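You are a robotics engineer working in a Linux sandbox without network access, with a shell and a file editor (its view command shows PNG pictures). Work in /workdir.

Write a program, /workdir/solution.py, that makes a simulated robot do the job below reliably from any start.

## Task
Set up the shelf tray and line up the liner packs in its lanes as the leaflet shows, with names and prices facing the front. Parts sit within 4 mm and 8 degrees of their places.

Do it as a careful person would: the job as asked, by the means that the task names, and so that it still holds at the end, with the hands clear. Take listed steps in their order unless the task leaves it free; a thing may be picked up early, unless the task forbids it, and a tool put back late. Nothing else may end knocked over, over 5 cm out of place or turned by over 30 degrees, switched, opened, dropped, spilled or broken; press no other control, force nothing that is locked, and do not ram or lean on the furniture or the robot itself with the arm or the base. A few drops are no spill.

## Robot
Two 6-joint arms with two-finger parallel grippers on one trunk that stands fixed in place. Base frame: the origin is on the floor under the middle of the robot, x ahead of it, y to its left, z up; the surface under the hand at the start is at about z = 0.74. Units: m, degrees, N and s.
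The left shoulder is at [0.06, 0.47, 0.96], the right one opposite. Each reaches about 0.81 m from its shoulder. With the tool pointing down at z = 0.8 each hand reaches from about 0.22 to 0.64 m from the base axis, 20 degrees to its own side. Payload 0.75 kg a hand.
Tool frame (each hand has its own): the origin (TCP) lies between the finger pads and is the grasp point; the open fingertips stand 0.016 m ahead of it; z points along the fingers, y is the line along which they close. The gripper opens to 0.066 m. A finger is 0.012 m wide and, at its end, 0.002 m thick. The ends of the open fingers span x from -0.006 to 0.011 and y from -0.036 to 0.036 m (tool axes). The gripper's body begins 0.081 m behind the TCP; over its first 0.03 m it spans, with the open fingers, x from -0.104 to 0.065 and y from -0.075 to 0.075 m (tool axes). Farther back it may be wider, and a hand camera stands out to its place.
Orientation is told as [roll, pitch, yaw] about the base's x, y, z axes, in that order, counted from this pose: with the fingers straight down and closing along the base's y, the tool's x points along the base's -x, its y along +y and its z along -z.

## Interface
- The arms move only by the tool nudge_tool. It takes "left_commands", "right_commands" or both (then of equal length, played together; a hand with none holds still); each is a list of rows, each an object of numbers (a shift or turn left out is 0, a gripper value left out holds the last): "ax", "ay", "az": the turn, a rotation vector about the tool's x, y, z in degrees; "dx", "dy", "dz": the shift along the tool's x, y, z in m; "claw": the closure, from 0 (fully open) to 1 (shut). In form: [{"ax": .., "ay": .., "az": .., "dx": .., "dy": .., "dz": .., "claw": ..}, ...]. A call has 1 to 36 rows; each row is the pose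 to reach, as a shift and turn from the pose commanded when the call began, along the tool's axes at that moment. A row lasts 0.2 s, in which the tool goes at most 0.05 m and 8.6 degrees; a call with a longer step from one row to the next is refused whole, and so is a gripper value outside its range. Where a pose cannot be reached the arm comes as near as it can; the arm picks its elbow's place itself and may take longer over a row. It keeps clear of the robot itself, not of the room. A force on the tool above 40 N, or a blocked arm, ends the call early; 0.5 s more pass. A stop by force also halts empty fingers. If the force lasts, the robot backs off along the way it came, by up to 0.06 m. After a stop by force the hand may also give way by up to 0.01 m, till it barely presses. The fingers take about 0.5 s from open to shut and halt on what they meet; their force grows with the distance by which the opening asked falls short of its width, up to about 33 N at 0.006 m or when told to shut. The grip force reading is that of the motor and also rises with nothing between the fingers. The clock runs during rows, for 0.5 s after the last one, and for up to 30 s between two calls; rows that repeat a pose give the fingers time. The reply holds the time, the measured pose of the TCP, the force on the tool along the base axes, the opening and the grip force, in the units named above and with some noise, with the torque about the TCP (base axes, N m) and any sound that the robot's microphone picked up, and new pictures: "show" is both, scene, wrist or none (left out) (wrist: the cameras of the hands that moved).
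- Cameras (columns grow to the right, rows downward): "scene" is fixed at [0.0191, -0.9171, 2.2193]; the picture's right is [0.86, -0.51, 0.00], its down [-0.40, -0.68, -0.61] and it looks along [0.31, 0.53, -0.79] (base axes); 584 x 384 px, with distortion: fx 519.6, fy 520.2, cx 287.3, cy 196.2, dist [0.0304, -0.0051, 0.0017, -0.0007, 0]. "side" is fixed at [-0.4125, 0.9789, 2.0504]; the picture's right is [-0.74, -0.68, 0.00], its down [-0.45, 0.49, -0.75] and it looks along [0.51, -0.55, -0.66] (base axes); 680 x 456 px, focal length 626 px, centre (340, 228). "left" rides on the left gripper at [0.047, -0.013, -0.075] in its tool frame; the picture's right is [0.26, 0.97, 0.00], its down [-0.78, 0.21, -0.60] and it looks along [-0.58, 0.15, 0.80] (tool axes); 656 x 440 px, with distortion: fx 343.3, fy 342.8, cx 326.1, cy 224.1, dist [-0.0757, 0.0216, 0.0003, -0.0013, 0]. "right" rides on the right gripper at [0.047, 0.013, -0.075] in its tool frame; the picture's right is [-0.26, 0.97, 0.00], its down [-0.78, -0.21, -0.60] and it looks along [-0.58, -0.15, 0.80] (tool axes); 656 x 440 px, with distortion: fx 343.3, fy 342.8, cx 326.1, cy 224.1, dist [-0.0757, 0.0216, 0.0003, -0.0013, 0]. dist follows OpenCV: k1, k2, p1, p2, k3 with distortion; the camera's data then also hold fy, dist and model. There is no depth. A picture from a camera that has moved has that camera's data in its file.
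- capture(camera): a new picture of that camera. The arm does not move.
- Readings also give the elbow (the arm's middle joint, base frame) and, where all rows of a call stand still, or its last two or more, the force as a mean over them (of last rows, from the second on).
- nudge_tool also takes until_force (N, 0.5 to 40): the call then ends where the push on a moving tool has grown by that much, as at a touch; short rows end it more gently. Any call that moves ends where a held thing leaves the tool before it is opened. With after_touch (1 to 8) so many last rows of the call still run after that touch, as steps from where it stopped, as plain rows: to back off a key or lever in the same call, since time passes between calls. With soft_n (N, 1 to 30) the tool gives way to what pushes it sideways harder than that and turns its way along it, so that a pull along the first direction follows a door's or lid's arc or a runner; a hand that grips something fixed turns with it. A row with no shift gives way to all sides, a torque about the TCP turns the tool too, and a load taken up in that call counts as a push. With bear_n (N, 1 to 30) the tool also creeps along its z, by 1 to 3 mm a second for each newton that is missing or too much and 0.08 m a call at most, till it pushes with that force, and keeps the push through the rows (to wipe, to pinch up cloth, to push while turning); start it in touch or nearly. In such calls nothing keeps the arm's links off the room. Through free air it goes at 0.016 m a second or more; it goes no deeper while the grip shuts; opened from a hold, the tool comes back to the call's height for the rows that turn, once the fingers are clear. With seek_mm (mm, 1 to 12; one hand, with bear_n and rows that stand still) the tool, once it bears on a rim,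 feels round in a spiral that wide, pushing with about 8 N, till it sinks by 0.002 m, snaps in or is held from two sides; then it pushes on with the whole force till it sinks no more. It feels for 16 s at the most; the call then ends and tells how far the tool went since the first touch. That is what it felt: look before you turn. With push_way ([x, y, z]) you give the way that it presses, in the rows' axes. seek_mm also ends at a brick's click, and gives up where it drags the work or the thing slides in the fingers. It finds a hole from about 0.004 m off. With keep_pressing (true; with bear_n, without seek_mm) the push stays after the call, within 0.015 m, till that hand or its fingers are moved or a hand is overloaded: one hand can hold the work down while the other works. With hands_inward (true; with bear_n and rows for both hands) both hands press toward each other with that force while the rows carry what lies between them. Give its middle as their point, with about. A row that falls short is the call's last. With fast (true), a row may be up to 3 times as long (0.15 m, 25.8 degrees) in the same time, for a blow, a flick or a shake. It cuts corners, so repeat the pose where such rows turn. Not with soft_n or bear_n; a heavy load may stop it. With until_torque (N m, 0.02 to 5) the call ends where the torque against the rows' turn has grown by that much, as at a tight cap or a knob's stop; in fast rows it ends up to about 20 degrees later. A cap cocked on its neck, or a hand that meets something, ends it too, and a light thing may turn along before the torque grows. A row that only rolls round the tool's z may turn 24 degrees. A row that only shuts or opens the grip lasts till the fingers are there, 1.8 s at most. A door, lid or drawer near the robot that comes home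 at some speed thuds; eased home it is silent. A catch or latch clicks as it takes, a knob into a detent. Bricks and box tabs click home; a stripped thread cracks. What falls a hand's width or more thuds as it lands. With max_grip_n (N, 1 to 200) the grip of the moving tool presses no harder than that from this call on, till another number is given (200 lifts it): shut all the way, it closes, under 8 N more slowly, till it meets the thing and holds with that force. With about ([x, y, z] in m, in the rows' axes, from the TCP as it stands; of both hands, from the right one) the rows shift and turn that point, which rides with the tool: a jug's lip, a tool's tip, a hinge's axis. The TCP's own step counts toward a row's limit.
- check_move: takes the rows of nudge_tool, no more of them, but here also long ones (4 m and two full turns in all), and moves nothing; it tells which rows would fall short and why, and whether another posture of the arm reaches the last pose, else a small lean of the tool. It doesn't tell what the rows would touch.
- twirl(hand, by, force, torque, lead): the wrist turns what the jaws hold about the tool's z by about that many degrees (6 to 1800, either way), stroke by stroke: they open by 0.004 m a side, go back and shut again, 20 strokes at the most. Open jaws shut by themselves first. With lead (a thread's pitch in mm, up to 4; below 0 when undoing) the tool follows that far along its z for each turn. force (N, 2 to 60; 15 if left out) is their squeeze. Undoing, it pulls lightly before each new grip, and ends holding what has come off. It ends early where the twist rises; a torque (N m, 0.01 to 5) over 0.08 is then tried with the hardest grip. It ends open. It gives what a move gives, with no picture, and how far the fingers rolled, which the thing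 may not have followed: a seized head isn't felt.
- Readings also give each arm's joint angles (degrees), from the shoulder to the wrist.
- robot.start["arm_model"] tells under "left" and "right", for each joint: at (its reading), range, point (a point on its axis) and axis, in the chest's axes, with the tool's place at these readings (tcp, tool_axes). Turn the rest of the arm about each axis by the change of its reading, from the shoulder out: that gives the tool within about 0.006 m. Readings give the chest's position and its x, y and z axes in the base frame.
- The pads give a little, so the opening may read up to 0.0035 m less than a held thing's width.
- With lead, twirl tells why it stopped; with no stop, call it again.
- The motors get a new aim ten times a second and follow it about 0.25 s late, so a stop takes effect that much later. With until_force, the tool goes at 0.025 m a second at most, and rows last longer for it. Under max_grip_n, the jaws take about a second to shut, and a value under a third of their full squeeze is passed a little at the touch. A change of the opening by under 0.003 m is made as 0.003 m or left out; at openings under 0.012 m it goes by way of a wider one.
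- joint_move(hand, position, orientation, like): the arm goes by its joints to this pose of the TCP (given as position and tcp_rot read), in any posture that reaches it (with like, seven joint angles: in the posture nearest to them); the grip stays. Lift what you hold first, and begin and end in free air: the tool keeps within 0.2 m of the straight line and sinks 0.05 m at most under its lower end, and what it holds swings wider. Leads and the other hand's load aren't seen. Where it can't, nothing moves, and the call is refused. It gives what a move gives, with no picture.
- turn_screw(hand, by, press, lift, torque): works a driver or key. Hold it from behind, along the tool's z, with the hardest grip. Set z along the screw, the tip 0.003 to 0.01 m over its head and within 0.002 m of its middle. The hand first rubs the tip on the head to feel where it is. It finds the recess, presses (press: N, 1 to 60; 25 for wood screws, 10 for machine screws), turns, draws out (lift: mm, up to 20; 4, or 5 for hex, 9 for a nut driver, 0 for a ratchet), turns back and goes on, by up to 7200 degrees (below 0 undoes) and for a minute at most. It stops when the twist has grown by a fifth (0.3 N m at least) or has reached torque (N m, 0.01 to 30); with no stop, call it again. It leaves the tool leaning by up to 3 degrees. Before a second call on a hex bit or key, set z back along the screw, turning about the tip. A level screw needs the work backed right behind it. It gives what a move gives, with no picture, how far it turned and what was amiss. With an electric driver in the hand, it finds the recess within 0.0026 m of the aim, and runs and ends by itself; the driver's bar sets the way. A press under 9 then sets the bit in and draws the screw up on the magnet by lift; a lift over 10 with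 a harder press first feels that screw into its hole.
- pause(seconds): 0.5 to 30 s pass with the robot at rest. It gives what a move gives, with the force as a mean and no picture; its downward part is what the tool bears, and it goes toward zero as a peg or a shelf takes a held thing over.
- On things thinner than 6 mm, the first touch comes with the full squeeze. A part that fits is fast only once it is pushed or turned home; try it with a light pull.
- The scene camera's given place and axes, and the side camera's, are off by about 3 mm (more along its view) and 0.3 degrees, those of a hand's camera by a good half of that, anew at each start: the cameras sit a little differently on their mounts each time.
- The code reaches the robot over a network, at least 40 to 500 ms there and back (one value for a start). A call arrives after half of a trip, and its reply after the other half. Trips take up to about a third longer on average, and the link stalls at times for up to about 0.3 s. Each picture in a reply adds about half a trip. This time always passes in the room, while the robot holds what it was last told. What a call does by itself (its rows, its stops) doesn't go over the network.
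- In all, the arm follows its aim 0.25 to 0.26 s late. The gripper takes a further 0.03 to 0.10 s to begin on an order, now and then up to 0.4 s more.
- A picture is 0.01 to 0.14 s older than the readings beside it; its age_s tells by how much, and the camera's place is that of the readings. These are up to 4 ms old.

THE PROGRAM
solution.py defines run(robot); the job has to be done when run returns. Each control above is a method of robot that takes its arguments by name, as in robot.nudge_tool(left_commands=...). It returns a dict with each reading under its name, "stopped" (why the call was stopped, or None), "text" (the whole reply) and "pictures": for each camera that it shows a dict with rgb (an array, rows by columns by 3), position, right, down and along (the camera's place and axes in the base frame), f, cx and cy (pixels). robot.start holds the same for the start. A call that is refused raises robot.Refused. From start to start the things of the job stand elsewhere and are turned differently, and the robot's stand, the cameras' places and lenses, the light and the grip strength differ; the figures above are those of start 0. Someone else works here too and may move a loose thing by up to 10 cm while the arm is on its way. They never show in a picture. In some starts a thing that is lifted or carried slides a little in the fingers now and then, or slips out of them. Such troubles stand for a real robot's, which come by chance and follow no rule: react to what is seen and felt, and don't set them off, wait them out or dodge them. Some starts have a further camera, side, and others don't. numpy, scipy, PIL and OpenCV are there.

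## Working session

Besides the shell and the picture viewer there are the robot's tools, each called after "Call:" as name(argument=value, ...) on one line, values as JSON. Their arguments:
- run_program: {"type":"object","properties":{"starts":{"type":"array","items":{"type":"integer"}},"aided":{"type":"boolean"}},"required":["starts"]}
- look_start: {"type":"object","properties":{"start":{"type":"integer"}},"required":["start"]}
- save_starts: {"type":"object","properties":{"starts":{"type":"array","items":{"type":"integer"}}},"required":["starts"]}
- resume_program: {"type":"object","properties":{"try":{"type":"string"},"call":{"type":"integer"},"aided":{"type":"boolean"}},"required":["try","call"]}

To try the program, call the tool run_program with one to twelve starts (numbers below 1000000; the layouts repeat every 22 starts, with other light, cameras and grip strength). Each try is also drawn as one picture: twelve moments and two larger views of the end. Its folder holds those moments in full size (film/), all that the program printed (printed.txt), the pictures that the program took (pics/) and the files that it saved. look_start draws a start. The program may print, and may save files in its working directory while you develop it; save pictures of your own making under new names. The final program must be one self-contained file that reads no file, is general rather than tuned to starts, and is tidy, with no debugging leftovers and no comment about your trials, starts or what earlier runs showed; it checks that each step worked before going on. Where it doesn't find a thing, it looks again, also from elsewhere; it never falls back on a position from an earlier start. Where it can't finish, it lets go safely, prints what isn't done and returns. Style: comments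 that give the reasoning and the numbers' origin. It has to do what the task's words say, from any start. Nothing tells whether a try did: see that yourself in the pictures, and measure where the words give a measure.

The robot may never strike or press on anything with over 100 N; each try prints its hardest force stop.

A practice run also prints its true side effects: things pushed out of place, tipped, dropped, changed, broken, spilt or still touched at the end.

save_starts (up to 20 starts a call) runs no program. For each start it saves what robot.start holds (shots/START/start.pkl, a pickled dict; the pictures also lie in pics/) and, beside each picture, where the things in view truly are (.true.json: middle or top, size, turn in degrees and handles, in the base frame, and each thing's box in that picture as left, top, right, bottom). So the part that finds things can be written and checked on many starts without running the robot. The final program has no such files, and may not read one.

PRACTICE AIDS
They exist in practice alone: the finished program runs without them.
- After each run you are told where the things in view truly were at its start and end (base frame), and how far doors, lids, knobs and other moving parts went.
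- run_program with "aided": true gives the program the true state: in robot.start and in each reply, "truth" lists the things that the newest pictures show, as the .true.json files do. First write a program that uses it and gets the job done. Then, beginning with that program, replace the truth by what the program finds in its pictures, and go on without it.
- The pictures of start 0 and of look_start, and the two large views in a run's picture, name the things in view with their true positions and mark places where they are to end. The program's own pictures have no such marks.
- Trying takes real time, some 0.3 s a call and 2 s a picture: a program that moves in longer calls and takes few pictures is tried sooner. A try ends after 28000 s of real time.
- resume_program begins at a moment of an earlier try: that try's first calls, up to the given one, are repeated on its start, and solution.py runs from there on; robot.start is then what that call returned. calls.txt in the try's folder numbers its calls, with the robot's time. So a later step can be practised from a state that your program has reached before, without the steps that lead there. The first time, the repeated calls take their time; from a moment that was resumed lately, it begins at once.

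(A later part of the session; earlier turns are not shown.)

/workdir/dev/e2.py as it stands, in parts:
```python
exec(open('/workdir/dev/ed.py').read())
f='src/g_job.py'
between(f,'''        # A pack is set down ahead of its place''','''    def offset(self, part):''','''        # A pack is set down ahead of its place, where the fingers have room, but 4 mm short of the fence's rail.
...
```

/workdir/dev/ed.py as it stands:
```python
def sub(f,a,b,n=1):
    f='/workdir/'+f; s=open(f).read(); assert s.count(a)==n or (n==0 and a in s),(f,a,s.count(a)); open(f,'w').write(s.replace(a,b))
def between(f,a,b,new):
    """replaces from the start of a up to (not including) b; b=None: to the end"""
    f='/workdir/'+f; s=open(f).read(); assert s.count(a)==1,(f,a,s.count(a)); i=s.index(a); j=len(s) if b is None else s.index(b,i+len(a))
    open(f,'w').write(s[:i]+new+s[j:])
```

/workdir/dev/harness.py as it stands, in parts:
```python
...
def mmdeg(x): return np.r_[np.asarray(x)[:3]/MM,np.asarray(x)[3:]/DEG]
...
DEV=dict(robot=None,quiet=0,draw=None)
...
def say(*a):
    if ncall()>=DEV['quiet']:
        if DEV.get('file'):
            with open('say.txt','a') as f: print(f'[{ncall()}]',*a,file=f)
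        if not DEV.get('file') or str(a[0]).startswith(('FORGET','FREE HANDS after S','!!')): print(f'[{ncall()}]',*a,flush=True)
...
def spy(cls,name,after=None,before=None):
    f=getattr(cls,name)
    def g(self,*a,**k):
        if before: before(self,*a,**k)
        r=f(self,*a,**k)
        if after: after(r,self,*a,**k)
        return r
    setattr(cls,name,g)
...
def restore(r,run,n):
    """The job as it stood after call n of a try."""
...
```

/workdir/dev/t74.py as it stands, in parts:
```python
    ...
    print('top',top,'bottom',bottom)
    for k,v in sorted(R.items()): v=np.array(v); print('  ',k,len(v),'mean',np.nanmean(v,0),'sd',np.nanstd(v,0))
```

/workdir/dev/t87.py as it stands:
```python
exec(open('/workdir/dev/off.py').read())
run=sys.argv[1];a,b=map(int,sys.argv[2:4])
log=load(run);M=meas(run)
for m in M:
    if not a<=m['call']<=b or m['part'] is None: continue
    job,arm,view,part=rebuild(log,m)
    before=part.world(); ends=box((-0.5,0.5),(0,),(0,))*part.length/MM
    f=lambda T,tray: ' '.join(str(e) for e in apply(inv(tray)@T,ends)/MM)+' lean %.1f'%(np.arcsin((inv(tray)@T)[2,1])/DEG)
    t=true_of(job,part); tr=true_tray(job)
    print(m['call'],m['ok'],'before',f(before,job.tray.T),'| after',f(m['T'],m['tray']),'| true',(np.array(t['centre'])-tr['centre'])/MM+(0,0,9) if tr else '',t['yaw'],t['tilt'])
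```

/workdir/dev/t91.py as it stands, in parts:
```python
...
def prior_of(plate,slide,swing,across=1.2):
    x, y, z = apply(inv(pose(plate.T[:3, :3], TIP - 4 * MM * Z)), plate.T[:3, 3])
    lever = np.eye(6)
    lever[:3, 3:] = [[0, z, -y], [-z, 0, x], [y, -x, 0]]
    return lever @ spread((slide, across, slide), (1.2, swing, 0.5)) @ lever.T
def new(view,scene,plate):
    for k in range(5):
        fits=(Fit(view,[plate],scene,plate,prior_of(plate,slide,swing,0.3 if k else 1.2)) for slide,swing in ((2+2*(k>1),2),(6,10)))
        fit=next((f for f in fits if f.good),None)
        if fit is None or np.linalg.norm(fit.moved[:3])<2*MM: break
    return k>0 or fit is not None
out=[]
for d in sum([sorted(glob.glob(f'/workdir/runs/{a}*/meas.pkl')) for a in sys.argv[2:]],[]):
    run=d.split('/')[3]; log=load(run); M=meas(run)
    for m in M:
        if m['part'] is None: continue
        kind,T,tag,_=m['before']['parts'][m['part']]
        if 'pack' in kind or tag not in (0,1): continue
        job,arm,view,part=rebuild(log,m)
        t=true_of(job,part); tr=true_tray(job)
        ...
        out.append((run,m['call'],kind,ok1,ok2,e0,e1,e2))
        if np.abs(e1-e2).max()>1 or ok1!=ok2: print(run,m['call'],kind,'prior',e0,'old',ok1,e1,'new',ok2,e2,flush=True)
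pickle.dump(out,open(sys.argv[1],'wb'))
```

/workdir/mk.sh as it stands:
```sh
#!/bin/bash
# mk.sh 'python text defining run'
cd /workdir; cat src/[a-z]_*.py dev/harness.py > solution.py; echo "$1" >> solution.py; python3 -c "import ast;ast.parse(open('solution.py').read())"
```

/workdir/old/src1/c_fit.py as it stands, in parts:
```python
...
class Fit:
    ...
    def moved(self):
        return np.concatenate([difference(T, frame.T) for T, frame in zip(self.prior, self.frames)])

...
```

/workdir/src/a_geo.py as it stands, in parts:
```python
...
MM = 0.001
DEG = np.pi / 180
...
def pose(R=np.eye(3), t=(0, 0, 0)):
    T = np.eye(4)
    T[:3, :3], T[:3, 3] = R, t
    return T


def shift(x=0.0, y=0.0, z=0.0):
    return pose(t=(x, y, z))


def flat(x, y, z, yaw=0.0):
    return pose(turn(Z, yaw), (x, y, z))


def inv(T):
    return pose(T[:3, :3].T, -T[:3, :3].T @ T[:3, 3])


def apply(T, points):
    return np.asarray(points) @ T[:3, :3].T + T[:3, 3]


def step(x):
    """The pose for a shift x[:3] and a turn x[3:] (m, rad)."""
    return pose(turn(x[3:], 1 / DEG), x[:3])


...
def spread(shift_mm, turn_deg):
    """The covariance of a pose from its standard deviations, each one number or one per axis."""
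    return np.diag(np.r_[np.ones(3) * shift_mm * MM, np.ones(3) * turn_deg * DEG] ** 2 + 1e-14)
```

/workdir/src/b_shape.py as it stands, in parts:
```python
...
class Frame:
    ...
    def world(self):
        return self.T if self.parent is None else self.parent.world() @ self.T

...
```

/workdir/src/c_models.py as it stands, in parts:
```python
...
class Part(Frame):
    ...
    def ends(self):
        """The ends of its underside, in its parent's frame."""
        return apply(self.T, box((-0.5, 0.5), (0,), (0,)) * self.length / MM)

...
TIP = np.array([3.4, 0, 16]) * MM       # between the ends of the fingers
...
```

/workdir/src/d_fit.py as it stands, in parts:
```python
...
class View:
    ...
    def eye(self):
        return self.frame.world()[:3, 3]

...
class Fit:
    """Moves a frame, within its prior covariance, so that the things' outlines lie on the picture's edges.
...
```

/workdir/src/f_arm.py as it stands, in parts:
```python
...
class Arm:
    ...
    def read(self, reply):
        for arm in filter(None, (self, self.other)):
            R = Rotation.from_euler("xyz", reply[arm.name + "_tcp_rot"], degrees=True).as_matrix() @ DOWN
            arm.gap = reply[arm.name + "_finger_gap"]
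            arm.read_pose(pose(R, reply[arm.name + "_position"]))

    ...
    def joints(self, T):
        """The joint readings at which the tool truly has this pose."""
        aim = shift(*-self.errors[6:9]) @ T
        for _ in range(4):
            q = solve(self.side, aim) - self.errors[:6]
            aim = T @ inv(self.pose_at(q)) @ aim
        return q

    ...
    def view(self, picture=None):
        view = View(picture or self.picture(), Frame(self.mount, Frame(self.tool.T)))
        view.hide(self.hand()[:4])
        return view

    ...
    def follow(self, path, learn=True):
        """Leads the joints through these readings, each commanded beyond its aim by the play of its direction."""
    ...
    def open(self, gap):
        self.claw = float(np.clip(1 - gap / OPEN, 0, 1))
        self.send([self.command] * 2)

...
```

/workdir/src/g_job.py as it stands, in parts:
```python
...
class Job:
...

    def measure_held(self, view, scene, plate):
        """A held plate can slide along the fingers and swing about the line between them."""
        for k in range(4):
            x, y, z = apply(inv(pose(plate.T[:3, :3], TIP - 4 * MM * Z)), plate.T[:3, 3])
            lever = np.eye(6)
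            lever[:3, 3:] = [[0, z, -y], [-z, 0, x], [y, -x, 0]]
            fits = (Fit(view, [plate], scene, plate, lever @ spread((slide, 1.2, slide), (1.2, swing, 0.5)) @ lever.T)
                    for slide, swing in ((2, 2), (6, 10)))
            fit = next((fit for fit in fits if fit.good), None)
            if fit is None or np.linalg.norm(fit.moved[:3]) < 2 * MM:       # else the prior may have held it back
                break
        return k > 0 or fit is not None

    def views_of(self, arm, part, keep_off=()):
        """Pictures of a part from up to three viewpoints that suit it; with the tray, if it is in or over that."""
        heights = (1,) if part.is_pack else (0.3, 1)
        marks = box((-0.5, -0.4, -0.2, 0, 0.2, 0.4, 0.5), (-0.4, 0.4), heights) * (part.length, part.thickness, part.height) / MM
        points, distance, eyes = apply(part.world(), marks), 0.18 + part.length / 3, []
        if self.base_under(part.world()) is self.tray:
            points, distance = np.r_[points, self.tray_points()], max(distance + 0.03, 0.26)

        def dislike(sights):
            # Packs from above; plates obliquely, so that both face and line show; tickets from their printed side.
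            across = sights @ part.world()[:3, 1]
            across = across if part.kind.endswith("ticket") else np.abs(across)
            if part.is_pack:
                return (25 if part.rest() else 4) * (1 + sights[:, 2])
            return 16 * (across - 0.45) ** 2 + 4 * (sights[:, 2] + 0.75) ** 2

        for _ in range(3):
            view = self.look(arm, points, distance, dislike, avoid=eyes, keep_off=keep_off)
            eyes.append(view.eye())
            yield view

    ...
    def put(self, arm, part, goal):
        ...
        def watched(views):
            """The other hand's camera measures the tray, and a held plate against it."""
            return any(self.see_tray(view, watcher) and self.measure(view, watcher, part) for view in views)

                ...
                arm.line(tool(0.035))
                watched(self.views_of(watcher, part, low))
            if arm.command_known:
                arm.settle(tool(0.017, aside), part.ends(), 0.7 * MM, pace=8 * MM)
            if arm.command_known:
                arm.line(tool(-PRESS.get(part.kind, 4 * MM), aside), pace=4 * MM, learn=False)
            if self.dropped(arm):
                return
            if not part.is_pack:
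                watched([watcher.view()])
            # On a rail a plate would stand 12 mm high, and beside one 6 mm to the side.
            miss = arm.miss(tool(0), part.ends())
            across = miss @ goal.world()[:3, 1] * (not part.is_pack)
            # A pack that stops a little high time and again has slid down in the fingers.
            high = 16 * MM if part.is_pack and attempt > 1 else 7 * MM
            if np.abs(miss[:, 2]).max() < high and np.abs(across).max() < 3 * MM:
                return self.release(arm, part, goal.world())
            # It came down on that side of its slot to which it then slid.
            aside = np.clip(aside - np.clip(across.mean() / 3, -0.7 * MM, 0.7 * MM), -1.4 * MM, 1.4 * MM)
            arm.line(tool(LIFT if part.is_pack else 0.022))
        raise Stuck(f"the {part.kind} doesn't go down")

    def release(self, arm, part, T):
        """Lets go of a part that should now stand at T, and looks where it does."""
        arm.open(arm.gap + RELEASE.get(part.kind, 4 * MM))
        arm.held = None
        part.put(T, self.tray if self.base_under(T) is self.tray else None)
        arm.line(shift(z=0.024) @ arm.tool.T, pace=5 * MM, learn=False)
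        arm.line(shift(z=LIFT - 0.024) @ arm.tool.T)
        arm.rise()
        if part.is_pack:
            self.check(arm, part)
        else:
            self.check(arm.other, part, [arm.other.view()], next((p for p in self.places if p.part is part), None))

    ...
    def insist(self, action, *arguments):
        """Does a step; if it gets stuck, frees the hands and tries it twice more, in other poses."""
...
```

```bash
cd /workdir && python3 - <<'E'
s=open('dev/t91.py').read()
a=s.index('def new('); b=s.index('out=[]')
s=s[:a]+'''def new(view,scene,plate):
    for k in range(4):
        start,fits=plate.T,[]
        for slide,swing in ((2,2),(6,10)):
            plate.T=start
            fits.append(Fit(view,[plate],scene,plate,prior_of(plate,slide,swing)))
            if fits[0].good and np.linalg.norm(fits[0].moved[:3])<2*MM: return True
        print('    ',[(f.good,round(f.share,2),f.count,mmdeg(f.moved)) for f in fits]) if k==0 else None
        fit=max(fits,key=lambda f:f.good*f.count)
        plate.T=start
        if not fit.good: return k>0
        plate.T=start@step(fit.moved)
    return True
'''+s[b:]
s=s.replace("if np.abs(e1-e2).max()>1 or ok1!=ok2:","if (ok1 and moved>=2*MM) or ok1!=ok2:").replace("print('    ',","DEV['t']=('    ',").replace("if k==0 else None","if k==0 else DEV['t']").replace("e2,flush=True)","e2,DEV.get('t'),flush=True) if np.abs(e1-e2).max()>1 or abs(e1[2])>3 else None")
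open('dev/t91.py','w').write(s)
E
(timeout 570 python3 dev/t91.py /tmp/h1.pkl 037 030 > /tmp/h1.txt 2>&1 &) ; timeout 570 python3 dev/t91.py /tmp/h2.pkl 032 031 > /tmp/h2.txt 2>&1; sleep 15; cat /tmp/h1.txt /tmp/h2.txt | sed 's/np.True_/T/g; s/np.False_/F/g; s/np.float64//g; s/np.int64//g; s/array//g' | tr -s ' '
```

```text
037_start20 97 back plate prior [ 1. 2. -0.2] old True [ 1.1 1.6 -7.8] new True [ 1.1 1.6 -7.8] (' ', [(F, (0.57), (31), ([-1.1, -0.2, 0.6, -0. , -0.1, 0.1])), (T, (0.83), (44), ([-3.7, -0.3, -7.3, -0.1, 4.9, -0. ]))])
037_start20 688 plain ticket prior [0.6 1.1 5.8] old True [ 0. -0.6 3.3] new True [ 0. -0.6 3.3] (' ', [(T, (0.76), (16), ([-0.2, -1.7, -2. , -0.3, -0.5, 0.2])), (T, (0.94), (15), ([ 1.4, -0.8, -5.6, -0.1, -2.2, -0.1]))])
037_start22 251 divider prior [ 1.5 -1.3 14.6] old True [-0.8 2.5 4.7] new True [-0.8 2.5 4.7] (' ', [(T, (0.94), (131), ([ -3. , 3.7, -10. , 0.1, 3.1, 0.3])), (T, (0.95), (131), ([ -2. , 1.2, -14.7, 0.8, 3.2, 0.2]))])
037_start22 276 divider prior [0.2 1.5 8.8] old True [-0.8 2.5 4.9] new True [-0.7 2.3 4.5] (' ', [(T, (0.98), (138), ([-1.9, 1.3, -3.9, 0.9, 2.8, 0.3])), (T, (0.99), (140), ([-1.9, 1. , -4.4, 1. , 3.1, 0.1]))])
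037_start37 107 back plate prior [ 0.7 0.4 -0.1] old True [ 0.6 -0.9 -3.1] new True [ 0.6 -0.9 -3.1] (' ', [(T, (0.83), (50), ([-1.8, -1.4, -2.8, -0.4, 2.4, -0.3])), (T, (0.86), (50), ([-0.7, -0.8, -8.2, -0.3, -0.1, -0.1]))])
037_start39 116 back plate prior [1.8 1.6 0.6] old True [ 0. 0.8 -1.1] new True [ 0.5 1.1 -5.5] (' ', [(T, (0.74), (40), ([-3.4, -0.4, -0.5, -0.1, 2.3, 0.1])), (T, (0.78), (42), ([-5.5, -0.4, -5.7, -0.1, 6. , -0. ]))])
037_start43 102 back plate prior [ 0.4 -0.9 -0.5] old True [ 1. -1.6 -3.4] new True [ 0.8 -1.4 -8.2] (' ', [(T, (0.81), (47), ([-1.1, -0.8, -2.6, -0.2, 2.4, -0.3])), (T, (0.91), (51), ([ 0.5, -0.6, -7.6, -0.2, -0.2, -0.1]))])
037_start44 115 back plate prior [0.1 0.2 1.1] old True [ 0.2 0. -7.4] new True [ 0.2 0. -7.4] (' ', [(F, (0.52), (28), ([-1.2, 0.3, 0.2, 0.2, 0.1, -0.1])), (T, (0.78), (42), ([-3.4, -0.1, -8. , 0. , 4.7, -0.1]))])
037_start44 765 fence prior [2.3 0.6 4.9] old True [ 1.3 -1. -0.2] new True [ 0.3 0.2 -1.4] (' ', [(T, (0.94), (47), ([-2.1, -1.5, -5.2, -0.3, 2.7, -0.4])), (T, (0.94), (49), ([-3.1, -0.4, -6.4, -0.1, 2.8, -0.1]))])
030_start12 106 back plate prior [ 0.3 0.3 -1.3] old True [ 1. -0.5 -3.3] new True [ 1. -0.5 -3.3] (' ', [(T, (0.85), (52), ([-0.5, -0.7, -1.9, -0.1, 1.5, -0.1])), (T, (0.85), (52), ([-1. , -0.2, -2.7, 0.1, 1.9, -0. ]))])
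030_start14 221 divider prior [ 0.5 -0.6 2.2] old True [-0.4 0.3 0. ] new True [-1.9 -0.1 -0.5] (' ', [(T, (0.97), (120), ([-2. , 1.4, -2.2, 1.3, 3.4, 0.3])), (T, (0.98), (122), ([-3.8, 1.1, -2.6, 1.4, 3.6, 0.2]))])
030_start16 123 back plate prior [1.8 1.2 4. ] old True [-0.6 0.9 -3.2] new True [-0.6 0.9 -3.2] (' ', [(F, (0.47), (23), ([-4.2, -0.4, -0.6, -0.2, 2.3, 0. ])), (T, (0.78), (42), ([-7.1, -0.3, -6.8, -0.1, 7. , -0.1]))])
032_start26 100 back plate prior [0.9 0. 1.1] old True [ 0.9 -0.9 -1.9] new True [ 0.4 -0.4 -6.2] (' ', [(T, (0.82), (45), ([-1.6, -0.9, -2.6, -0.1, 2.3, -0.3])), (T, (0.9), (47), ([-0.1, -0.7, -7.3, -0.4, -0.5, -0.1]))])
032_start30 656 plain ticket prior [-2.4 -1.6 0.5] old True [-2.7 -1.1 3.6] new True [-2.7 -1.1 3.6] (' ', [(F, (0.85), (11), ([-0.3, 1.2, 0.9, 0.5, -0. , -0. ])), (T, (0.92), (12), ([-0.8, 0.6, 3.1, 0.4, 1.7, -0. ]))])
032_start30 717 rose ticket prior [-1. -0.5 0.9] old True [-1.1 -0.2 3.1] new True [-1.1 -0.2 3.1] (' ', [(False, 0, 0, ([-0.3, 1.2, 0.8, -0.3, -0.2, 0. ])), (T, (0.8), (12), ([ 0.5, 0.3, 2.1, -0.1, -2.9, 0. ]))])
031_start21 101 back plate prior [ 1.1 2.4 -0.2] old True [ 0.2 1.8 -8.5] new True [ 0.2 1.8 -8.5] (' ', [(F, (0.57), (29), ([-1.5, -0.7, 0.2, -0.3, 0.1, 0.2])), (T, (0.74), (39), ([-4.8, -0.6, -8. , -0.2, 5.1, 0. ]))])
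```

```bash
cd /workdir && python3 dev/t87.py 037_start44 235 280; grep -n "put at" runs/030_start12/say.txt | head -4;  grep -n "put at" runs/030_start14/say.txt | sed -n 5p; grep -n "put at" runs/030_start10/say.txt | sed -n 5p; grep -n "put at" runs/030_start16/say.txt | sed -n 5p; grep -n "put at" runs/032_start36/say.txt | sed -n 4p; grep -n "put at" runs/037_start41/say.txt | sed -n 1p;  grep -n "put at" runs/037_start22/say.txt | sed -n 2p; cat dev/t80.py
```

```text
240 True before [-113.4    0.7   45.7] [131.6   0.4  45.8] lean 0.3 | after [-114.9    0.7   45.5] [130.1   0.   44.2] lean -0.2 | true [ 9.  1. 66.] -90.0 1
243 True before [-114.3    0.2    8.1] [130.7   1.3  10.4] lean -0.0 | after [-113.5   -0.1    5.1] [131.3   0.4  15. ] lean -1.0 | true [ 9.  1. 32.] -89.0 3
248 True before [-115.     0.1    7.5] [130.    0.5   8.7] lean 0.1 | after [-114.3    0.1    5.2] [130.6  -0.2  13.8] lean -0.1 | true [ 9.  1. 32.] -89.0 2
254 True before [-115.4   -0.1    7.8] [129.6   0.2   8.2] lean 0.0 | after [-114.8   -0.2    4.9] [130.1  -0.3  12.9] lean -0.3 | true [ 9.  1. 31.] -90.0 2
258 True before [-114.9    0.5   40.3] [130.1   0.7  39.7] lean 0.1 | after [-114.6    1.1   40.2] [130.4   2.1  40.6] lean 1.6 | true [ 9.  1. 62.] -89.0 2
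263 True before [-115.2    0.3    7.7] [129.8   0.7   8.5] lean 0.0 | after [-114.6    0.1    5.4] [130.3  -0.8  12.7] lean -1.2 | true [ 9.  0. 31.] -90.0 2
268 True before [-113.1    0.7    8.5] [131.9   2.    9.9] lean 0.2 | after [-113.5    1.     7.5] [131.4   3.   13.7] lean 1.2 | true [10.  2. 33.] -88.0 3
275 True before [-112.6    0.4    8.7] [132.4   1.   11. ] lean 0.4 | after [-111.7   -0.     5.4] [133.1   0.6  15.7] lean -0.1 | true [11.  1. 33.] -89.0 3
29:[101]  put at [-122.     0.     5.5] tip [-28.4  -0.   45.9] tilt -0 lean 0 cam 0.0
32:[134]  put at [137.9   0.    5.5] tip [57.7 -0.  46.8] tilt -36 lean 0 cam 0.6
36:[156]  put at [8.  0.  5.5] tip [-37.9  -0.   20.3] tilt 30 lean -0 cam 0.5
39:[223]  put at [ 8.  88.4  5.5] tip [-0.8  0.  21.3] tilt 6 lean -0 cam 0.1
47:[211]  put at [8.  0.  5.5] tip [-37.2  -0.   21.9] tilt 30 lean 0 cam 0.5
60:[238]  put at [8.  0.  5.5] tip [-37.    0.   21.5] tilt 36 lean 0 cam 0.6
62:[237]  put at [8.  0.  5.5] tip [-37.3  -0.   21.7] tilt 30 lean 0 cam 0.5
41:[185]  put at [ 8.  88.4  5.5] tip [-36.6   0.   20.8] tilt 30 lean -0 cam 0.5
28:[99]  put at [137.9  -0.    5.5] tip [-75.5   0.   47.5] tilt 42 lean -0 cam 0.7
39:[134]  put at [137.9  -0.    5.5] tip [56.3 -0.  47.1] tilt -36 lean -0 cam 0.6
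exec(open('/workdir/dev/off.py').read())
run=sys.argv[1];a,b=map(int,sys.argv[2:4])
job,r=calibrated(run);log=load(run);M=meas(run)
tray=[m for m in M if m['call']<=a][-1]['tray']
for k in range(a,b):
    n,kw,rep=log[k]
    if n=='capture':
        print(k,'capture',kw['camera'],[(t['name'][:5],(np.array(t['centre'])*1000).round().astype(int).tolist(),t['yaw'],t['tilt']) for t in rep['truth'] if sys.argv[4] in t['name'] or 'tray' in t['name']][:6]); continue
    h='left' if 'left_commands' in kw or kw.get('hand')=='left' else 'right'
    arm=job.arms[h=='right'];arm.read(rep)
    print(k,n[:5],h[0],len(kw.get(h+'_commands',[])),'tip',apply(inv(tray)@arm.tool.T,TIP)/MM,'gap %.1f'%(arm.gap/MM),'F',rep[h+'_force'],rep['stopped'] or '')
```

```bash
cd /workdir && python3 dev/t87.py 030_start12 156 210 | cut -c1-200;echo; python3 dev/t87.py 030_start14 211 251;echo; python3 dev/t87.py 030_start10 238 278; echo; python3 dev/t87.py 030_start16 237 277;echo; python3 dev/t87.py 032_start36 185 229; echo; python3 dev/t87.py 037_start41 99 140; echo; python3 dev/t87.py 037_start22 134 174
```

```text
161 True before [-113.7    0.2   41.5] [131.3   0.9  41.2] lean 0.1 | after [-114.5   -0.5   42.3] [130.5  -1.1  40.5] lean -1.4 | true [ 8.  0. 63.] -90.0 0
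167 True before [-113.6   -0.5    7.8] [131.3  -0.6  10.3] lean 0.1 | after [-113.    -1.1    5.5] [131.8  -1.8  13.3] lean -1.5 | true [ 9.  1. 32.] -90.0 2
173 True before [-115.     4.4    4.3] [130.    4.8   6.1] lean 1.0 | after [-115.1    5.4    5.1] [129.9   5.7   5.6] lean 2.5 | true [ 7.  6. 27.] -90.0 4
181 True before [-114.6    5.     4.8] [130.4   5.1   6.6] lean 0.7 | after [-114.9    5.3    5.4] [130.1   5.3   5.2] lean 0.9 | true [ 7.  6. 27.] -90.0 2
185 True before [-114.     1.    40.1] [131.    1.3  39.9] lean 0.0 | after [-114.4    0.6   41.2] [130.6   1.3  39.2] lean 0.1 | true [ 8.  3. 62.] -89.0 2
192 True before [-113.5   -0.5    8.2] [131.5   3.3  10.4] lean 0.0 | after [-113.5   -1.     6.6] [131.3   3.9  11.7] lean -0.5 | true [ 9.  3. 32.] -88.0 2
200 True before [-114.5   -0.6    4.9] [130.5  -0.8   5.4] lean -0.1 | after [-113.9   -0.9    5.5] [131.1  -1.4   4.6] lean -0.5 | true [ 9.  0. 27.] -90.0 1
204 True before [-114.5   -0.     5.5] [130.4   0.    5.5] lean -0.0 | after [-113.6   -1.     5.6] [131.4  -0.7   5.7] lean 3.3 | true [ 9. -1. 27.] -90.0 5
206 True before [-114.5   -0.     5.5] [130.5   0.    5.5] lean -0.0 | after [-113.6   -1.2    5.5] [131.4  -0.5   5.8] lean 3.3 | true [ 9. -1. 27.] -90.0 5
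208 True before [-114.6   -0.     5.5] [130.5   0.    5.5] lean -0.0 | after [-113.6   -0.9    5.7] [131.4  -0.7   5.9] lean 3.0 | true [ 9. -1. 27.] -90.0 5
210 True before [-114.5   -0.     5.5] [130.5   0.    5.5] lean -0.0 | after [-113.7   -1.     5.5] [131.3  -0.9   5.8] lean 2.9 | true [ 9. -1. 27.] -90.0 5

216 True before [-114.2    0.2   38.5] [130.8  -0.9  38.9] lean -0.2 | after [-114.8   -0.5   39.3] [130.2  -2.1  37.9] lean -1.6 | true [ 8.  0. 60.] -90.0 0
221 True before [-111.7    4.1   12.5] [133.3   5.4  15.9] lean 1.1 | after [-113.9    3.8   18.3] [130.7   6.1   5.7] lean 0.8 | true [10.  5. 33.] -90.0 4
229 True before [-114.9    4.9    4.9] [130.    6.5   7.3] lean 1.0 | after [-114.5    5.1    5.4] [130.5   6.2   6.8] lean 1.2 | true [ 7.  5. 27.] -90.0 3
237 True before [-114.9    5.3    5.1] [130.    6.4   7.7] lean 0.7 | after [-115.1    5.4    5.9] [129.9   6.    6.4] lean 0.5 | true [ 7.  6. 27.] -90.0 2
241 True before [-114.4    0.    39.9] [130.6  -1.1  39.5] lean -0.0 | after [-114.7   -0.2   40.4] [130.3  -0.8  38.5] lean 0.1 | true [ 8.  1. 61.] -90.0 2
247 True before [-114.3   -0.2    5.6] [130.7  -0.8   7.2] lean 0.1 | after [-114.7   -0.5    6.2] [130.3  -1.    5.1] lean -0.7 | true [ 8.  0. 27.] -90.0 1
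251 True before [-114.5   -0.     5.5] [130.4   0.    5.5] lean -0.0 | after [-114.3   -0.9    5.8] [130.7  -0.9   5.4] lean 3.3 | true [ 8. -1. 27.] -90.0 5

243 True before [-114.    -1.1   39.1] [131.   -2.2  39.3] lean -0.0 | after [-114.6   -2.6   39.6] [130.4  -4.3  38.6] lean -1.9 | true [ 8. -2. 60.] -90.0 0
249 True before [-112.2   -0.1    8.8] [132.8  -0.   11.9] lean 0.0 | after [-112.3   -0.5    6.6] [132.5  -1.   15.1] lean -1.1 | true [10.  1. 33.] -90.0 3
255 True before [-111.    -0.1    8.1] [134.    1.8  11.2] lean -0.3 | after [-111.3   -0.1    7.6] [133.7   2.5  13.6] lean 0.2 | true [12.  3. 33.] -88.0 3
263 True before [-113.     4.4    9.1] [132.    3.9  12.3] lean 0.7 | after [-110.8    5.5    5.4] [133.8   2.3  19.3] lean 1.0 | true [10.  5. 34.] -91.0 4
267 True before [-114.7   -0.3   39.8] [130.3   1.   39.6] lean 0.0 | after [-114.9   -0.4   40.5] [130.1   1.3  38.3] lean 0.4 | true [ 8.  2. 61.] -89.0 2
274 True before [-114.    -0.6    5.4] [131.   -1.3   6. ] lean -0.1 | after [-113.9   -0.8    6. ] [131.1  -1.7   4.1] lean -0.7 | true [ 9.  0. 27.] -90.0 1
278 True before [-114.5    0.     5.5] [130.4  -0.    5.5] lean -0.0 | after [-113.7   -1.3    5.8] [131.3  -1.1   5.5] lean 1.8 | true [ 9. -1. 27.] -90.0 4

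242 True before [-115.6    0.2   38.9] [129.4   0.   39.6] lean -0.1 | after [-117.7   -1.4   43.9] [126.7  -1.6  26.4] lean -2.1 | true [ 7.  0. 56.] -90.0 4
249 True before [-115.9    4.7    4.4] [129.1   5.2   6.9] lean 0.9 | after [-116.2    5.     5.4] [128.8   5.2   5.6] lean 1.0 | true [ 7.  6. 27.] -90.0 3
257 True before [-113.    -0.5    8.4] [132.    0.3  10.9] lean -0.4 | after [-112.5   -0.6    6.3] [132.4  -1.   15. ] lean -1.3 | true [ 9.  0. 32.] -90.0 3
261 True before [-111.6    8.9   16.2] [133.4   8.5  19.4] lean 1.9 | after [-111.6    9.4   16.2] [133.4   9.4  19.8] lean 2.7 | true [10.  9. 39.] -90.0 5
265 True before [-114.4    1.6   43.2] [130.6   3.   43.6] lean 0.4 | after [-114.3    1.4   42.8] [130.7   3.1  43.7] lean 0.5 | true [ 8.  3. 64.] -90.0 2
268 True before [-111.5    5.6   13.4] [133.5   5.1  17.1] lean 1.4 | after [-111.7    5.6   13.5] [133.3   5.   16.9] lean 1.3 | true [10.  5. 36.] -90.0 3
272 True before [-113.4    5.1   11.9] [131.6   5.   14.4] lean 1.3 | after [-113.1    5.6   11.8] [131.8   5.   14.5] lean 1.3 | true [ 9.  5. 34.] -90.0 3
276 True before [-110.5    7.8   13. ] [134.5   6.9  17.1] lean 1.5 | after [-110.5    7.7   12.9] [134.5   6.7  17.5] lean 1.3 | true [11.  7. 36.] -90.0 4

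190 True before [-113.7   89.1   41.7] [131.3  89.8  42.4] lean 0.0 | after [-117.6   88.3   29.8] [127.3  89.3  23.1] lean 0.0 | true [ 8. 89. 46.] -90.0 2
196 True before [-116.    87.2    8. ] [129.   84.6  11. ] lean 0.0 | after [-113.5   89.3    4.9] [131.2  87.1  16.8] lean 2.8 | true [ 9. 87. 31.] -90.0 4
200 True before [-115.    87.4    8.1] [130.   86.   10.6] lean -0.1 | after [-112.8   88.7    5.6] [132.   87.7  15.8] lean 1.6 | true [ 9. 87. 31.] -90.0 3
205 True before [-113.    85.4    4.7] [131.9  85.2   7.8] lean -0.5 | after [-114.3   83.8    2.3] [130.5  85.4  11.7] lean -2.0 | true [ 9. 85. 27.] -89.0 3
209 True before [-112.8   86.7   40.6] [132.2  87.2  41.7] lean -0.1 | after [-113.    85.7   44.7] [131.8  83.4  34. ] lean -2.9 | true [10. 85. 60.] -90.0 4
215 True before [-113.5   88.6    5.3] [131.5  90.4   6.9] lean -0.3 | after [-112.8   89.4    3.8] [132.   93.2  12.1] lean 1.8 | true [ 9. 90. 28.] -89.0 2
220 True before [-112.9   86.9    8.8] [132.1  86.5  12. ] lean -0.2 | after [-111.1   88.1    5.7] [133.7  88.2  16.9] lean 1.0 | true [10. 87. 33.] -91.0 3
225 True before [-112.9   89.3    4.6] [132.1  88.3   7.4] lean 0.1 | after [-113.1   88.6    4.5] [131.9  87.4   7. ] lean -0.6 | true [ 9. 88. 27.] -91.0 1
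229 True before [-114.5   88.4    5.5] [130.4  88.4   5.5] lean 0.0 | after [-113.2   87.7    6.1] [131.8  88.2   6.2] lean 0.1 | true [ 9. 88. 27.] -91.0 0

105 True before [138.1 -95.9  40.5] [137.6  96.1  40.4] lean 0.0 | after [138.6 -96.3  41.2] [138.4  95.7  41.9] lean -0.3 | true  90.0 0
112 True before [139.8 -96.9   6.8] [141.5  95.    8.7] lean -0.1 | after [138.8 -96.    6.9] [140.3  95.9  13.2] lean 1.1 | true  90.0 3
120 True before [139.  -97.3   7.3] [140.6  94.7   8.7] lean -0.0 | after [138.4 -95.6   6.7] [139.7  96.3  14.1] lean 0.8 | true  90.0 3
125 True before [137.7 -95.9   7.5] [139.5  96.1   9.4] lean -0.1 | after [137.1 -94.1   5.6] [138.5  97.6  15.7] lean 0.5 | true  90.0 3
129 True before [137.8 -97.3  39.9] [137.5  94.7  39.4] lean 0.2 | after [140.4 -96.9  40.9] [140.8  95.1  41.1] lean -2.2 | true  90.0 2
136 True before [139.1 -95.5   6.2] [140.6  96.5   7.7] lean -0.1 | after [139.  -96.1   6.3] [140.2  95.9   5.7] lean -0.1 | true  90.0 1
140 True before [137.9 -96.    5.5] [137.9  96.    5.5] lean 0.0 | after [138.  -95.9   5.1] [138.8  96.1   5.3] lean 2.2 | true  90.0 2

139 True before [138.5 -97.   41.8] [138.2  95.   42. ] lean -0.2 | after [138.6 -93.5  32.2] [138.3  98.   46.1] lean -0.4 | true  90.0 4
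143 True before [140.1 -95.1   9.5] [139.3  96.9   7.9] lean 0.1 | after [138.2 -96.5  14.7] [137.6  95.3   7.1] lean 1.8 | true  90.0 3
151 True before [143.9 -97.1  17.2] [143.1  94.9  14.5] lean -1.2 | after [143.9 -95.3  12.1] [143.4  96.7  14.9] lean -1.5 | true  91.0 3
159 True before [ 143.  -100.4   22.5] [141.2  91.5  17.7] lean -0.9 | after [144.6 -99.6  20.6] [142.2  92.4  19.1] lean -1.9 | true  91.0 1
163 True before [136.5 -94.6  40.4] [136.5  97.4  40.5] lean 0.1 | after [137.1 -94.8  39.9] [136.7  97.2  40.7] lean -0.4 | true  91.0 1
170 True before [139.2 -96.6   8.4] [138.8  95.4   7. ] lean -0.3 | after [139.1 -96.1   7.6] [138.6  95.9   7.8] lean -0.2 | true  90.0 1
174 True before [137.9 -96.    5.5] [137.9  96.    5.5] lean 0.0 | after [137.6 -96.4   6.1] [137.4  95.6   5.4] lean 1.1 | true  90.0 0
```

```bash
cd /workdir && cat dev/ed.py; cat src/a_geo.py | sed -n 1,69p; sed -n '/^def go_on/,$p' dev/harness.py
```

```text
def sub(f,a,b,n=1):
    f='/workdir/'+f; s=open(f).read(); assert s.count(a)==n or (n==0 and a in s),(f,a,s.count(a)); open(f,'w').write(s.replace(a,b))
def between(f,a,b,new):
    """replaces from the start of a up to (not including) b; b=None: to the end"""
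    f='/workdir/'+f; s=open(f).read(); assert s.count(a)==1,(f,a,s.count(a)); i=s.index(a); j=len(s) if b is None else s.index(b,i+len(a))
    open(f,'w').write(s[:i]+new+s[j:])
import copy
import itertools

import cv2
import numpy as np
from scipy.optimize import least_squares
from scipy.spatial import ConvexHull
from scipy.spatial.transform import Rotation

# ---------------------------------------------------------------- poses (4 x 4 matrices, m)

MM = 0.001
DEG = np.pi / 180
X, Y, Z = np.eye(3)
DOWN = np.diag([-1.0, 1.0, -1.0])       # the tool's axes at roll, pitch and yaw 0


def turn(axis, degrees):
    return cv2.Rodrigues(np.asarray(axis, float) * degrees * DEG)[0]


def rotvec(R):
    return Rotation.from_matrix(R).as_rotvec()


def pose(R=np.eye(3), t=(0, 0, 0)):
    T = np.eye(4)
    T[:3, :3], T[:3, 3] = R, t
    return T


def shift(x=0.0, y=0.0, z=0.0):
    return pose(t=(x, y, z))


def flat(x, y, z, yaw=0.0):
    return pose(turn(Z, yaw), (x, y, z))


def inv(T):
    return pose(T[:3, :3].T, -T[:3, :3].T @ T[:3, 3])


def apply(T, points):
    return np.asarray(points) @ T[:3, :3].T + T[:3, 3]


def step(x):
    """The pose for a shift x[:3] and a turn x[3:] (m, rad)."""
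    return pose(turn(x[3:], 1 / DEG), x[:3])


def difference(A, B):
    """Shift and turn from A to B, in A's axes."""
    D = inv(A) @ B
    return np.r_[D[:3, 3], rotvec(D[:3, :3])]


def yaw_of(T):
    return np.arctan2(T[1, 0], T[0, 0]) / DEG


def unit(v):
    return v / np.linalg.norm(v, axis=-1, keepdims=True)


def spread(shift_mm, turn_deg):
    """The covariance of a pose from its standard deviations, each one number or one per axis."""
    return np.diag(np.r_[np.ones(3) * shift_mm * MM, np.ones(3) * turn_deg * DEG] ** 2 + 1e-14)
def go_on(run,n):
    def main(r):
        job=restore(r,run,n)
        try:
            if not any(p.part for p in job.places): job.insist(job.pull_tray)
            if not job.places[12].part: job.complete(job.places[:-3]); job.insist(job.push_tray)
            job.complete(job.places)
        except Stuck as e: print('STUCK',e)
        job.free_hands()
        for a in job.arms: job.park(a)
        print([p.kind for p in job.places if not p.filled()])
    return main
```

```bash
cd /workdir && python3 - <<'E'
exec(open('dev/ed.py').read())
between('src/g_job.py','    def measure_held(','    def views_of(','''    def measure_held(self, view, scene, plate):
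        """A held plate can slide along the fingers and swing about the line between them."""
        for k in range(4):
            start = plate.T
            x, y, z = apply(inv(pose(start[:3, :3], TIP - 4 * MM * Z)), start[:3, 3])
            lever = np.eye(6)
            lever[:3, 3:] = [[0, z, -y], [-z, 0, x], [y, -x, 0]]
            for slide, swing in ((2, 2), (6, 10)):
                plate.T = start
                fit = Fit(view, [plate], scene, plate, lever @ spread((slide, 1.2, slide), (1.2, swing, 0.5)) @ lever.T)
                # In an oblique view a long slide looks much like a shift across the fingers, which can't be.
                if fit.good and abs(fit.moved[1]) < 2.5 * MM:
                    break
            if not fit.good or np.linalg.norm(fit.moved[:3]) < 2 * MM:      # else the prior may have held it back
                break
        return k > 0 or fit.good

''')
sub('src/g_job.py','''            if not part.is_pack:
                watched([watcher.view()])
''','''            if not part.is_pack:
                watched([watcher.view()])
                if self.shake(arm, part, goal.world()):
                    watched([watcher.view()])
''')
sub('src/g_job.py','''    def release(self, arm, part, T):''','''    def shake(self, arm, plate, T):
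        """If a plate jams in the mouth of its slot, swings its higher end 3 mm to either side while pressing on."""
        miss = arm.miss(T @ inv(plate.T), plate.ends())
        jammed = arm.command_known and miss[:, 2].max() > 5 * MM and np.abs(miss @ T[:3, 1]).max() < 3 * MM
        if jammed:
            low_end = shift(plate.length * (miss[:, 2].argmin() - 0.5))
            swings = (flat(0, 0, -5 * MM, k * 3 * MM / plate.length / DEG) for k in (0, -0.5, -1, -0.5, 0, 0.5, 1, 0.5, 0, -0.5, 0))
            arm.follow(np.array([arm.joints(T @ low_end @ swing @ inv(plate.T @ low_end)) for swing in swings]), learn=False)
        return jammed

    def release(self, arm, part, T):''')
open('dev/harness.py','a').write('''
spy(Job,'shake',lambda r,s,arm,p,T: say('  shake ->',*(arm.miss(T@inv(p.T),p.ends())/MM)) if r else None)
def go_plates(run,n):
    def main(r):
        job=restore(r,run,n)
        if not any(p.part for p in job.places): job.insist(job.pull_tray)
        for pl in job.places[:3]: job.insist(job.fill,pl)
    return main
''')
E
./mk.sh 'def run(robot): dev_run(robot,go_plates("037_start44",222),replay="037_start44",n=0,bad=1,more=1)'; grep -n "222\|223" runs/037_start44/calls.txt | head -5 | cut -c1-150
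```

```text
222:222 606.1 s capture
223:223 614.3 s nudge_tool
```

Call:
resume_program(try="037_start44", call=222, aided=true)

```text
start 44: the program ran to its end; ended at 987 s after 151 calls; force stops 1, the hardest at 40 N; side effects: none; picture: runs/038_start44/film.png
truly, at the start (base frame, m): lane divider middle [0.588, -0.11, 0.769], turned -90.0 degrees; lane divider middle [0.588, -0.16, 0.769], turned -90.0 degrees; lane divider middle [0.588, -0.21, 0.769], turned -90.0 degrees; tall back plate middle [0.588, -0.263, 0.783], turned 0.0 degrees; low front fence middle [0.588, -0.32, 0.767], turned 0.0 degrees; plain liner pack middle [0.641, 0.423, 0.778], turned -109.0 degrees; plain liner pack middle [0.658, 0.215, 0.778], turned -86.0 degrees; plain liner pack middle [0.553, 0.32, 0.778], turned -90.0 degrees; plain liner pack middle [0.434, 0.328, 0.778], turned 33.0 degrees; price ticket middle [0.418, -0.26, 0.766], turned -90.0 degrees; rose liner pack middle [0.658, 0.32, 0.778], turned -96.0 degrees; rose liner pack middle [0.553, 0.425, 0.778], turned -92.0 degrees; rose liner pack middle [0.553, 0.215, 0.778], turned -91.0 degrees; rose liner pack middle [0.448, 0.215, 0.778], turned -96.0 degrees; price ticket middle [0.418, -0.15, 0.766], turned -90.0 degrees; shelf tray middle [0.55, 0.05, 0.757], turned -90.0 degrees
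truly, at the end (base frame, m): lane divider middle [0.439, 0.139, 0.775], turned -90.0 degrees; lane divider middle [0.443, 0.084, 0.762], turned -179.0 degrees; lane divider middle [0.439, 0.051, 0.775], turned -90.0 degrees; tall back plate middle [0.57, 0.051, 0.789], turned 90.0 degrees; low front fence middle [0.588, -0.32, 0.767], turned 0.0 degrees; plain liner pack middle [0.641, 0.424, 0.778], turned -109.0 degrees; plain liner pack middle [0.658, 0.216, 0.778], turned -86.0 degrees; plain liner pack middle [0.553, 0.321, 0.778], turned -90.0 degrees; plain liner pack middle [0.434, 0.328, 0.778], turned 33.0 degrees; price ticket middle [0.418, -0.26, 0.766], turned -90.0 degrees; rose liner pack middle [0.658, 0.321, 0.778], turned -96.0 degrees; rose liner pack middle [0.553, 0.426, 0.778], turned -92.0 degrees; rose liner pack middle [0.553, 0.216, 0.778], turned -91.0 degrees; rose liner pack middle [0.448, 0.216, 0.778], turned -96.0 degrees; price ticket middle [0.418, -0.15, 0.766], turned -90.0 degrees; shelf tray middle [0.431, 0.051, 0.757], turned -90.0 degrees
tip [-36.8   0.   22. ] tilt 30 lean -0 cam 0.5
[226]    measure r True divider[581,-174,748,0]  true-est [ 7.4 14.4  0. ] yaw -90.0 tilt 0
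[233]   picked True gap 1.8
[235]  put at [8.  0.  5.5] tip [-36.2  -0.   22.4] tilt 30 lean -0 cam 0.5
[240]    measure l True divider[431,36,792,1] held true-est [ 8.6 14.4  0.1] yaw -90.0 tilt 0
[247]    measure l True divider[431,36,758,1] held true-est [ 8.9 15.   1. ] yaw -89.0 tilt 2
[248]   shake -> [-0.3 -0.1  2.1] [-0.3 -0.1  3.5]
[249]    measure l True divider[431,36,758,1] held true-est [ 8.9 15.4  1.3] yaw -89.0 tilt 2
[257]    measure l True divider[432,37,759,1] held true-est [ 9.6 15.   2. ] yaw -89.0 tilt 3
[258]   shake -> [1.3 0.3 3.3] [1.3 2.1 5.1]
[259]    measure l True divider[432,38,759,1] held true-est [ 9.3 15.5  1.3] yaw -88.0 tilt 3
[263]    measure l True divider[434,36,758,1] held true-est [ 9.2 15.4  1.8] yaw -89.0 tilt 3
[264]   shake -> [ 2.7 -0.2  1.8] [2.7 0.8 4.3]
[265]    measure l True divider[435,37,759,1] held true-est [ 8.7 15.5  1.5] yaw -89.0 tilt 3
[269]    measure l True divider[430,36,786,1] held true-est [ 9.3 15.1  1.7] yaw -89.0 tilt 1
[276]    measure l True divider[431,36,757,0] held true-est [ 8.9 14.7  2.1] yaw -90.0 tilt 2
[277] !! stopped: stopped in row 4 (right hand): the force on the tool passed its limit at 40 N (the readings are from after the
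[277]   shake -> [-0.4 -0.7  1.9] [-0.4 -1.6  3.4]
[278]    measure l True divider[431,36,758,1] held true-est [ 9.4 15.3  2.4] yaw -90.0 tilt 2
[279] FREE HANDS after Stuck("the right arm doesn't reach")
[279]  put at [ 155.3 -212.4    1. ] tip [-35.7   0.7  23. ] tilt 17 lean -0 cam 0.3
[281] FORGET divider[436,46,765,1] held
[350] survey -> 14 missing ['divider']
[350] grasp R divider[581,-225,748,1] tip [-36.8   0.   22. ] tilt 30 lean -0 cam 0.5
[355]    measure r True divider[581,-224,748,0]  true-est [ 7.1 14.   0. ] yaw -90.0 tilt 0
[360]   picked True gap 1.8
[362]  put at [ 8.  -0.   5.5] tip [-37.3  -0.   22.2] tilt 30 lean -0 cam 0.5
[366]    measure l True divider[428,34,782,1] held true-est [ 8.6 15.  -0.7] yaw -90.0 tilt 4
[369]    measure l True divider[431,36,754,1] held true-est [ 8.1 14.9 -0.1] yaw -90.0 tilt 1
[373]    measure l True divider[431,36,753,1]  true-est [ 8.3 14.8  0.5] yaw -90.0 tilt 0
[373]   released divider[431,36,753,1] true-est [ 8.3 14.8  0.5] yaw -90.0 tilt 0
[373] DONE divider [ 0.5  0.5  0.3 -1.5 -0.1  0.1] TRUE [0.  0.  0.5] yaw -90.0 tilt 0 t 986.5
calls 373 time 986.5 cpu 11
```

```bash
cd /workdir && cat dev/pics.py; ls runs/038_start44/pics | head -20; python3 dev/pics.py 038_start44 2 1.2 247 249 265 278
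```

```text
# pics.py RUN cols scale calls... -> v/a.png
import sys,pickle,cv2,numpy as np
sys.path.insert(0,'/workdir'); from mont import mont
log=pickle.load(open(f'/workdir/runs/{sys.argv[1]}/log.pkl','rb')); ims=[];L=[]
for k in map(int,sys.argv[4:]):
    for n,p in log[k][2]['pictures'].items():
        im=cv2.imdecode(p['rgb'],1)[...,::-1]; ims.append((255*(im/255.)**0.75).astype('uint8')); L.append(f'{k} {n}')
mont(ims,'/workdir/v/a.png',int(sys.argv[2]),float(sys.argv[3]),L)
263_right.json
263_right.png
268_right.json
268_right.png
283_left.json
283_left.png
290_left.json
290_left.png
293_left.json
293_left.png
301_left.json
301_left.png
303_left.json
303_left.png
307_left.json
307_left.png
309_left.json
309_left.png
313_left.json
313_left.png
```

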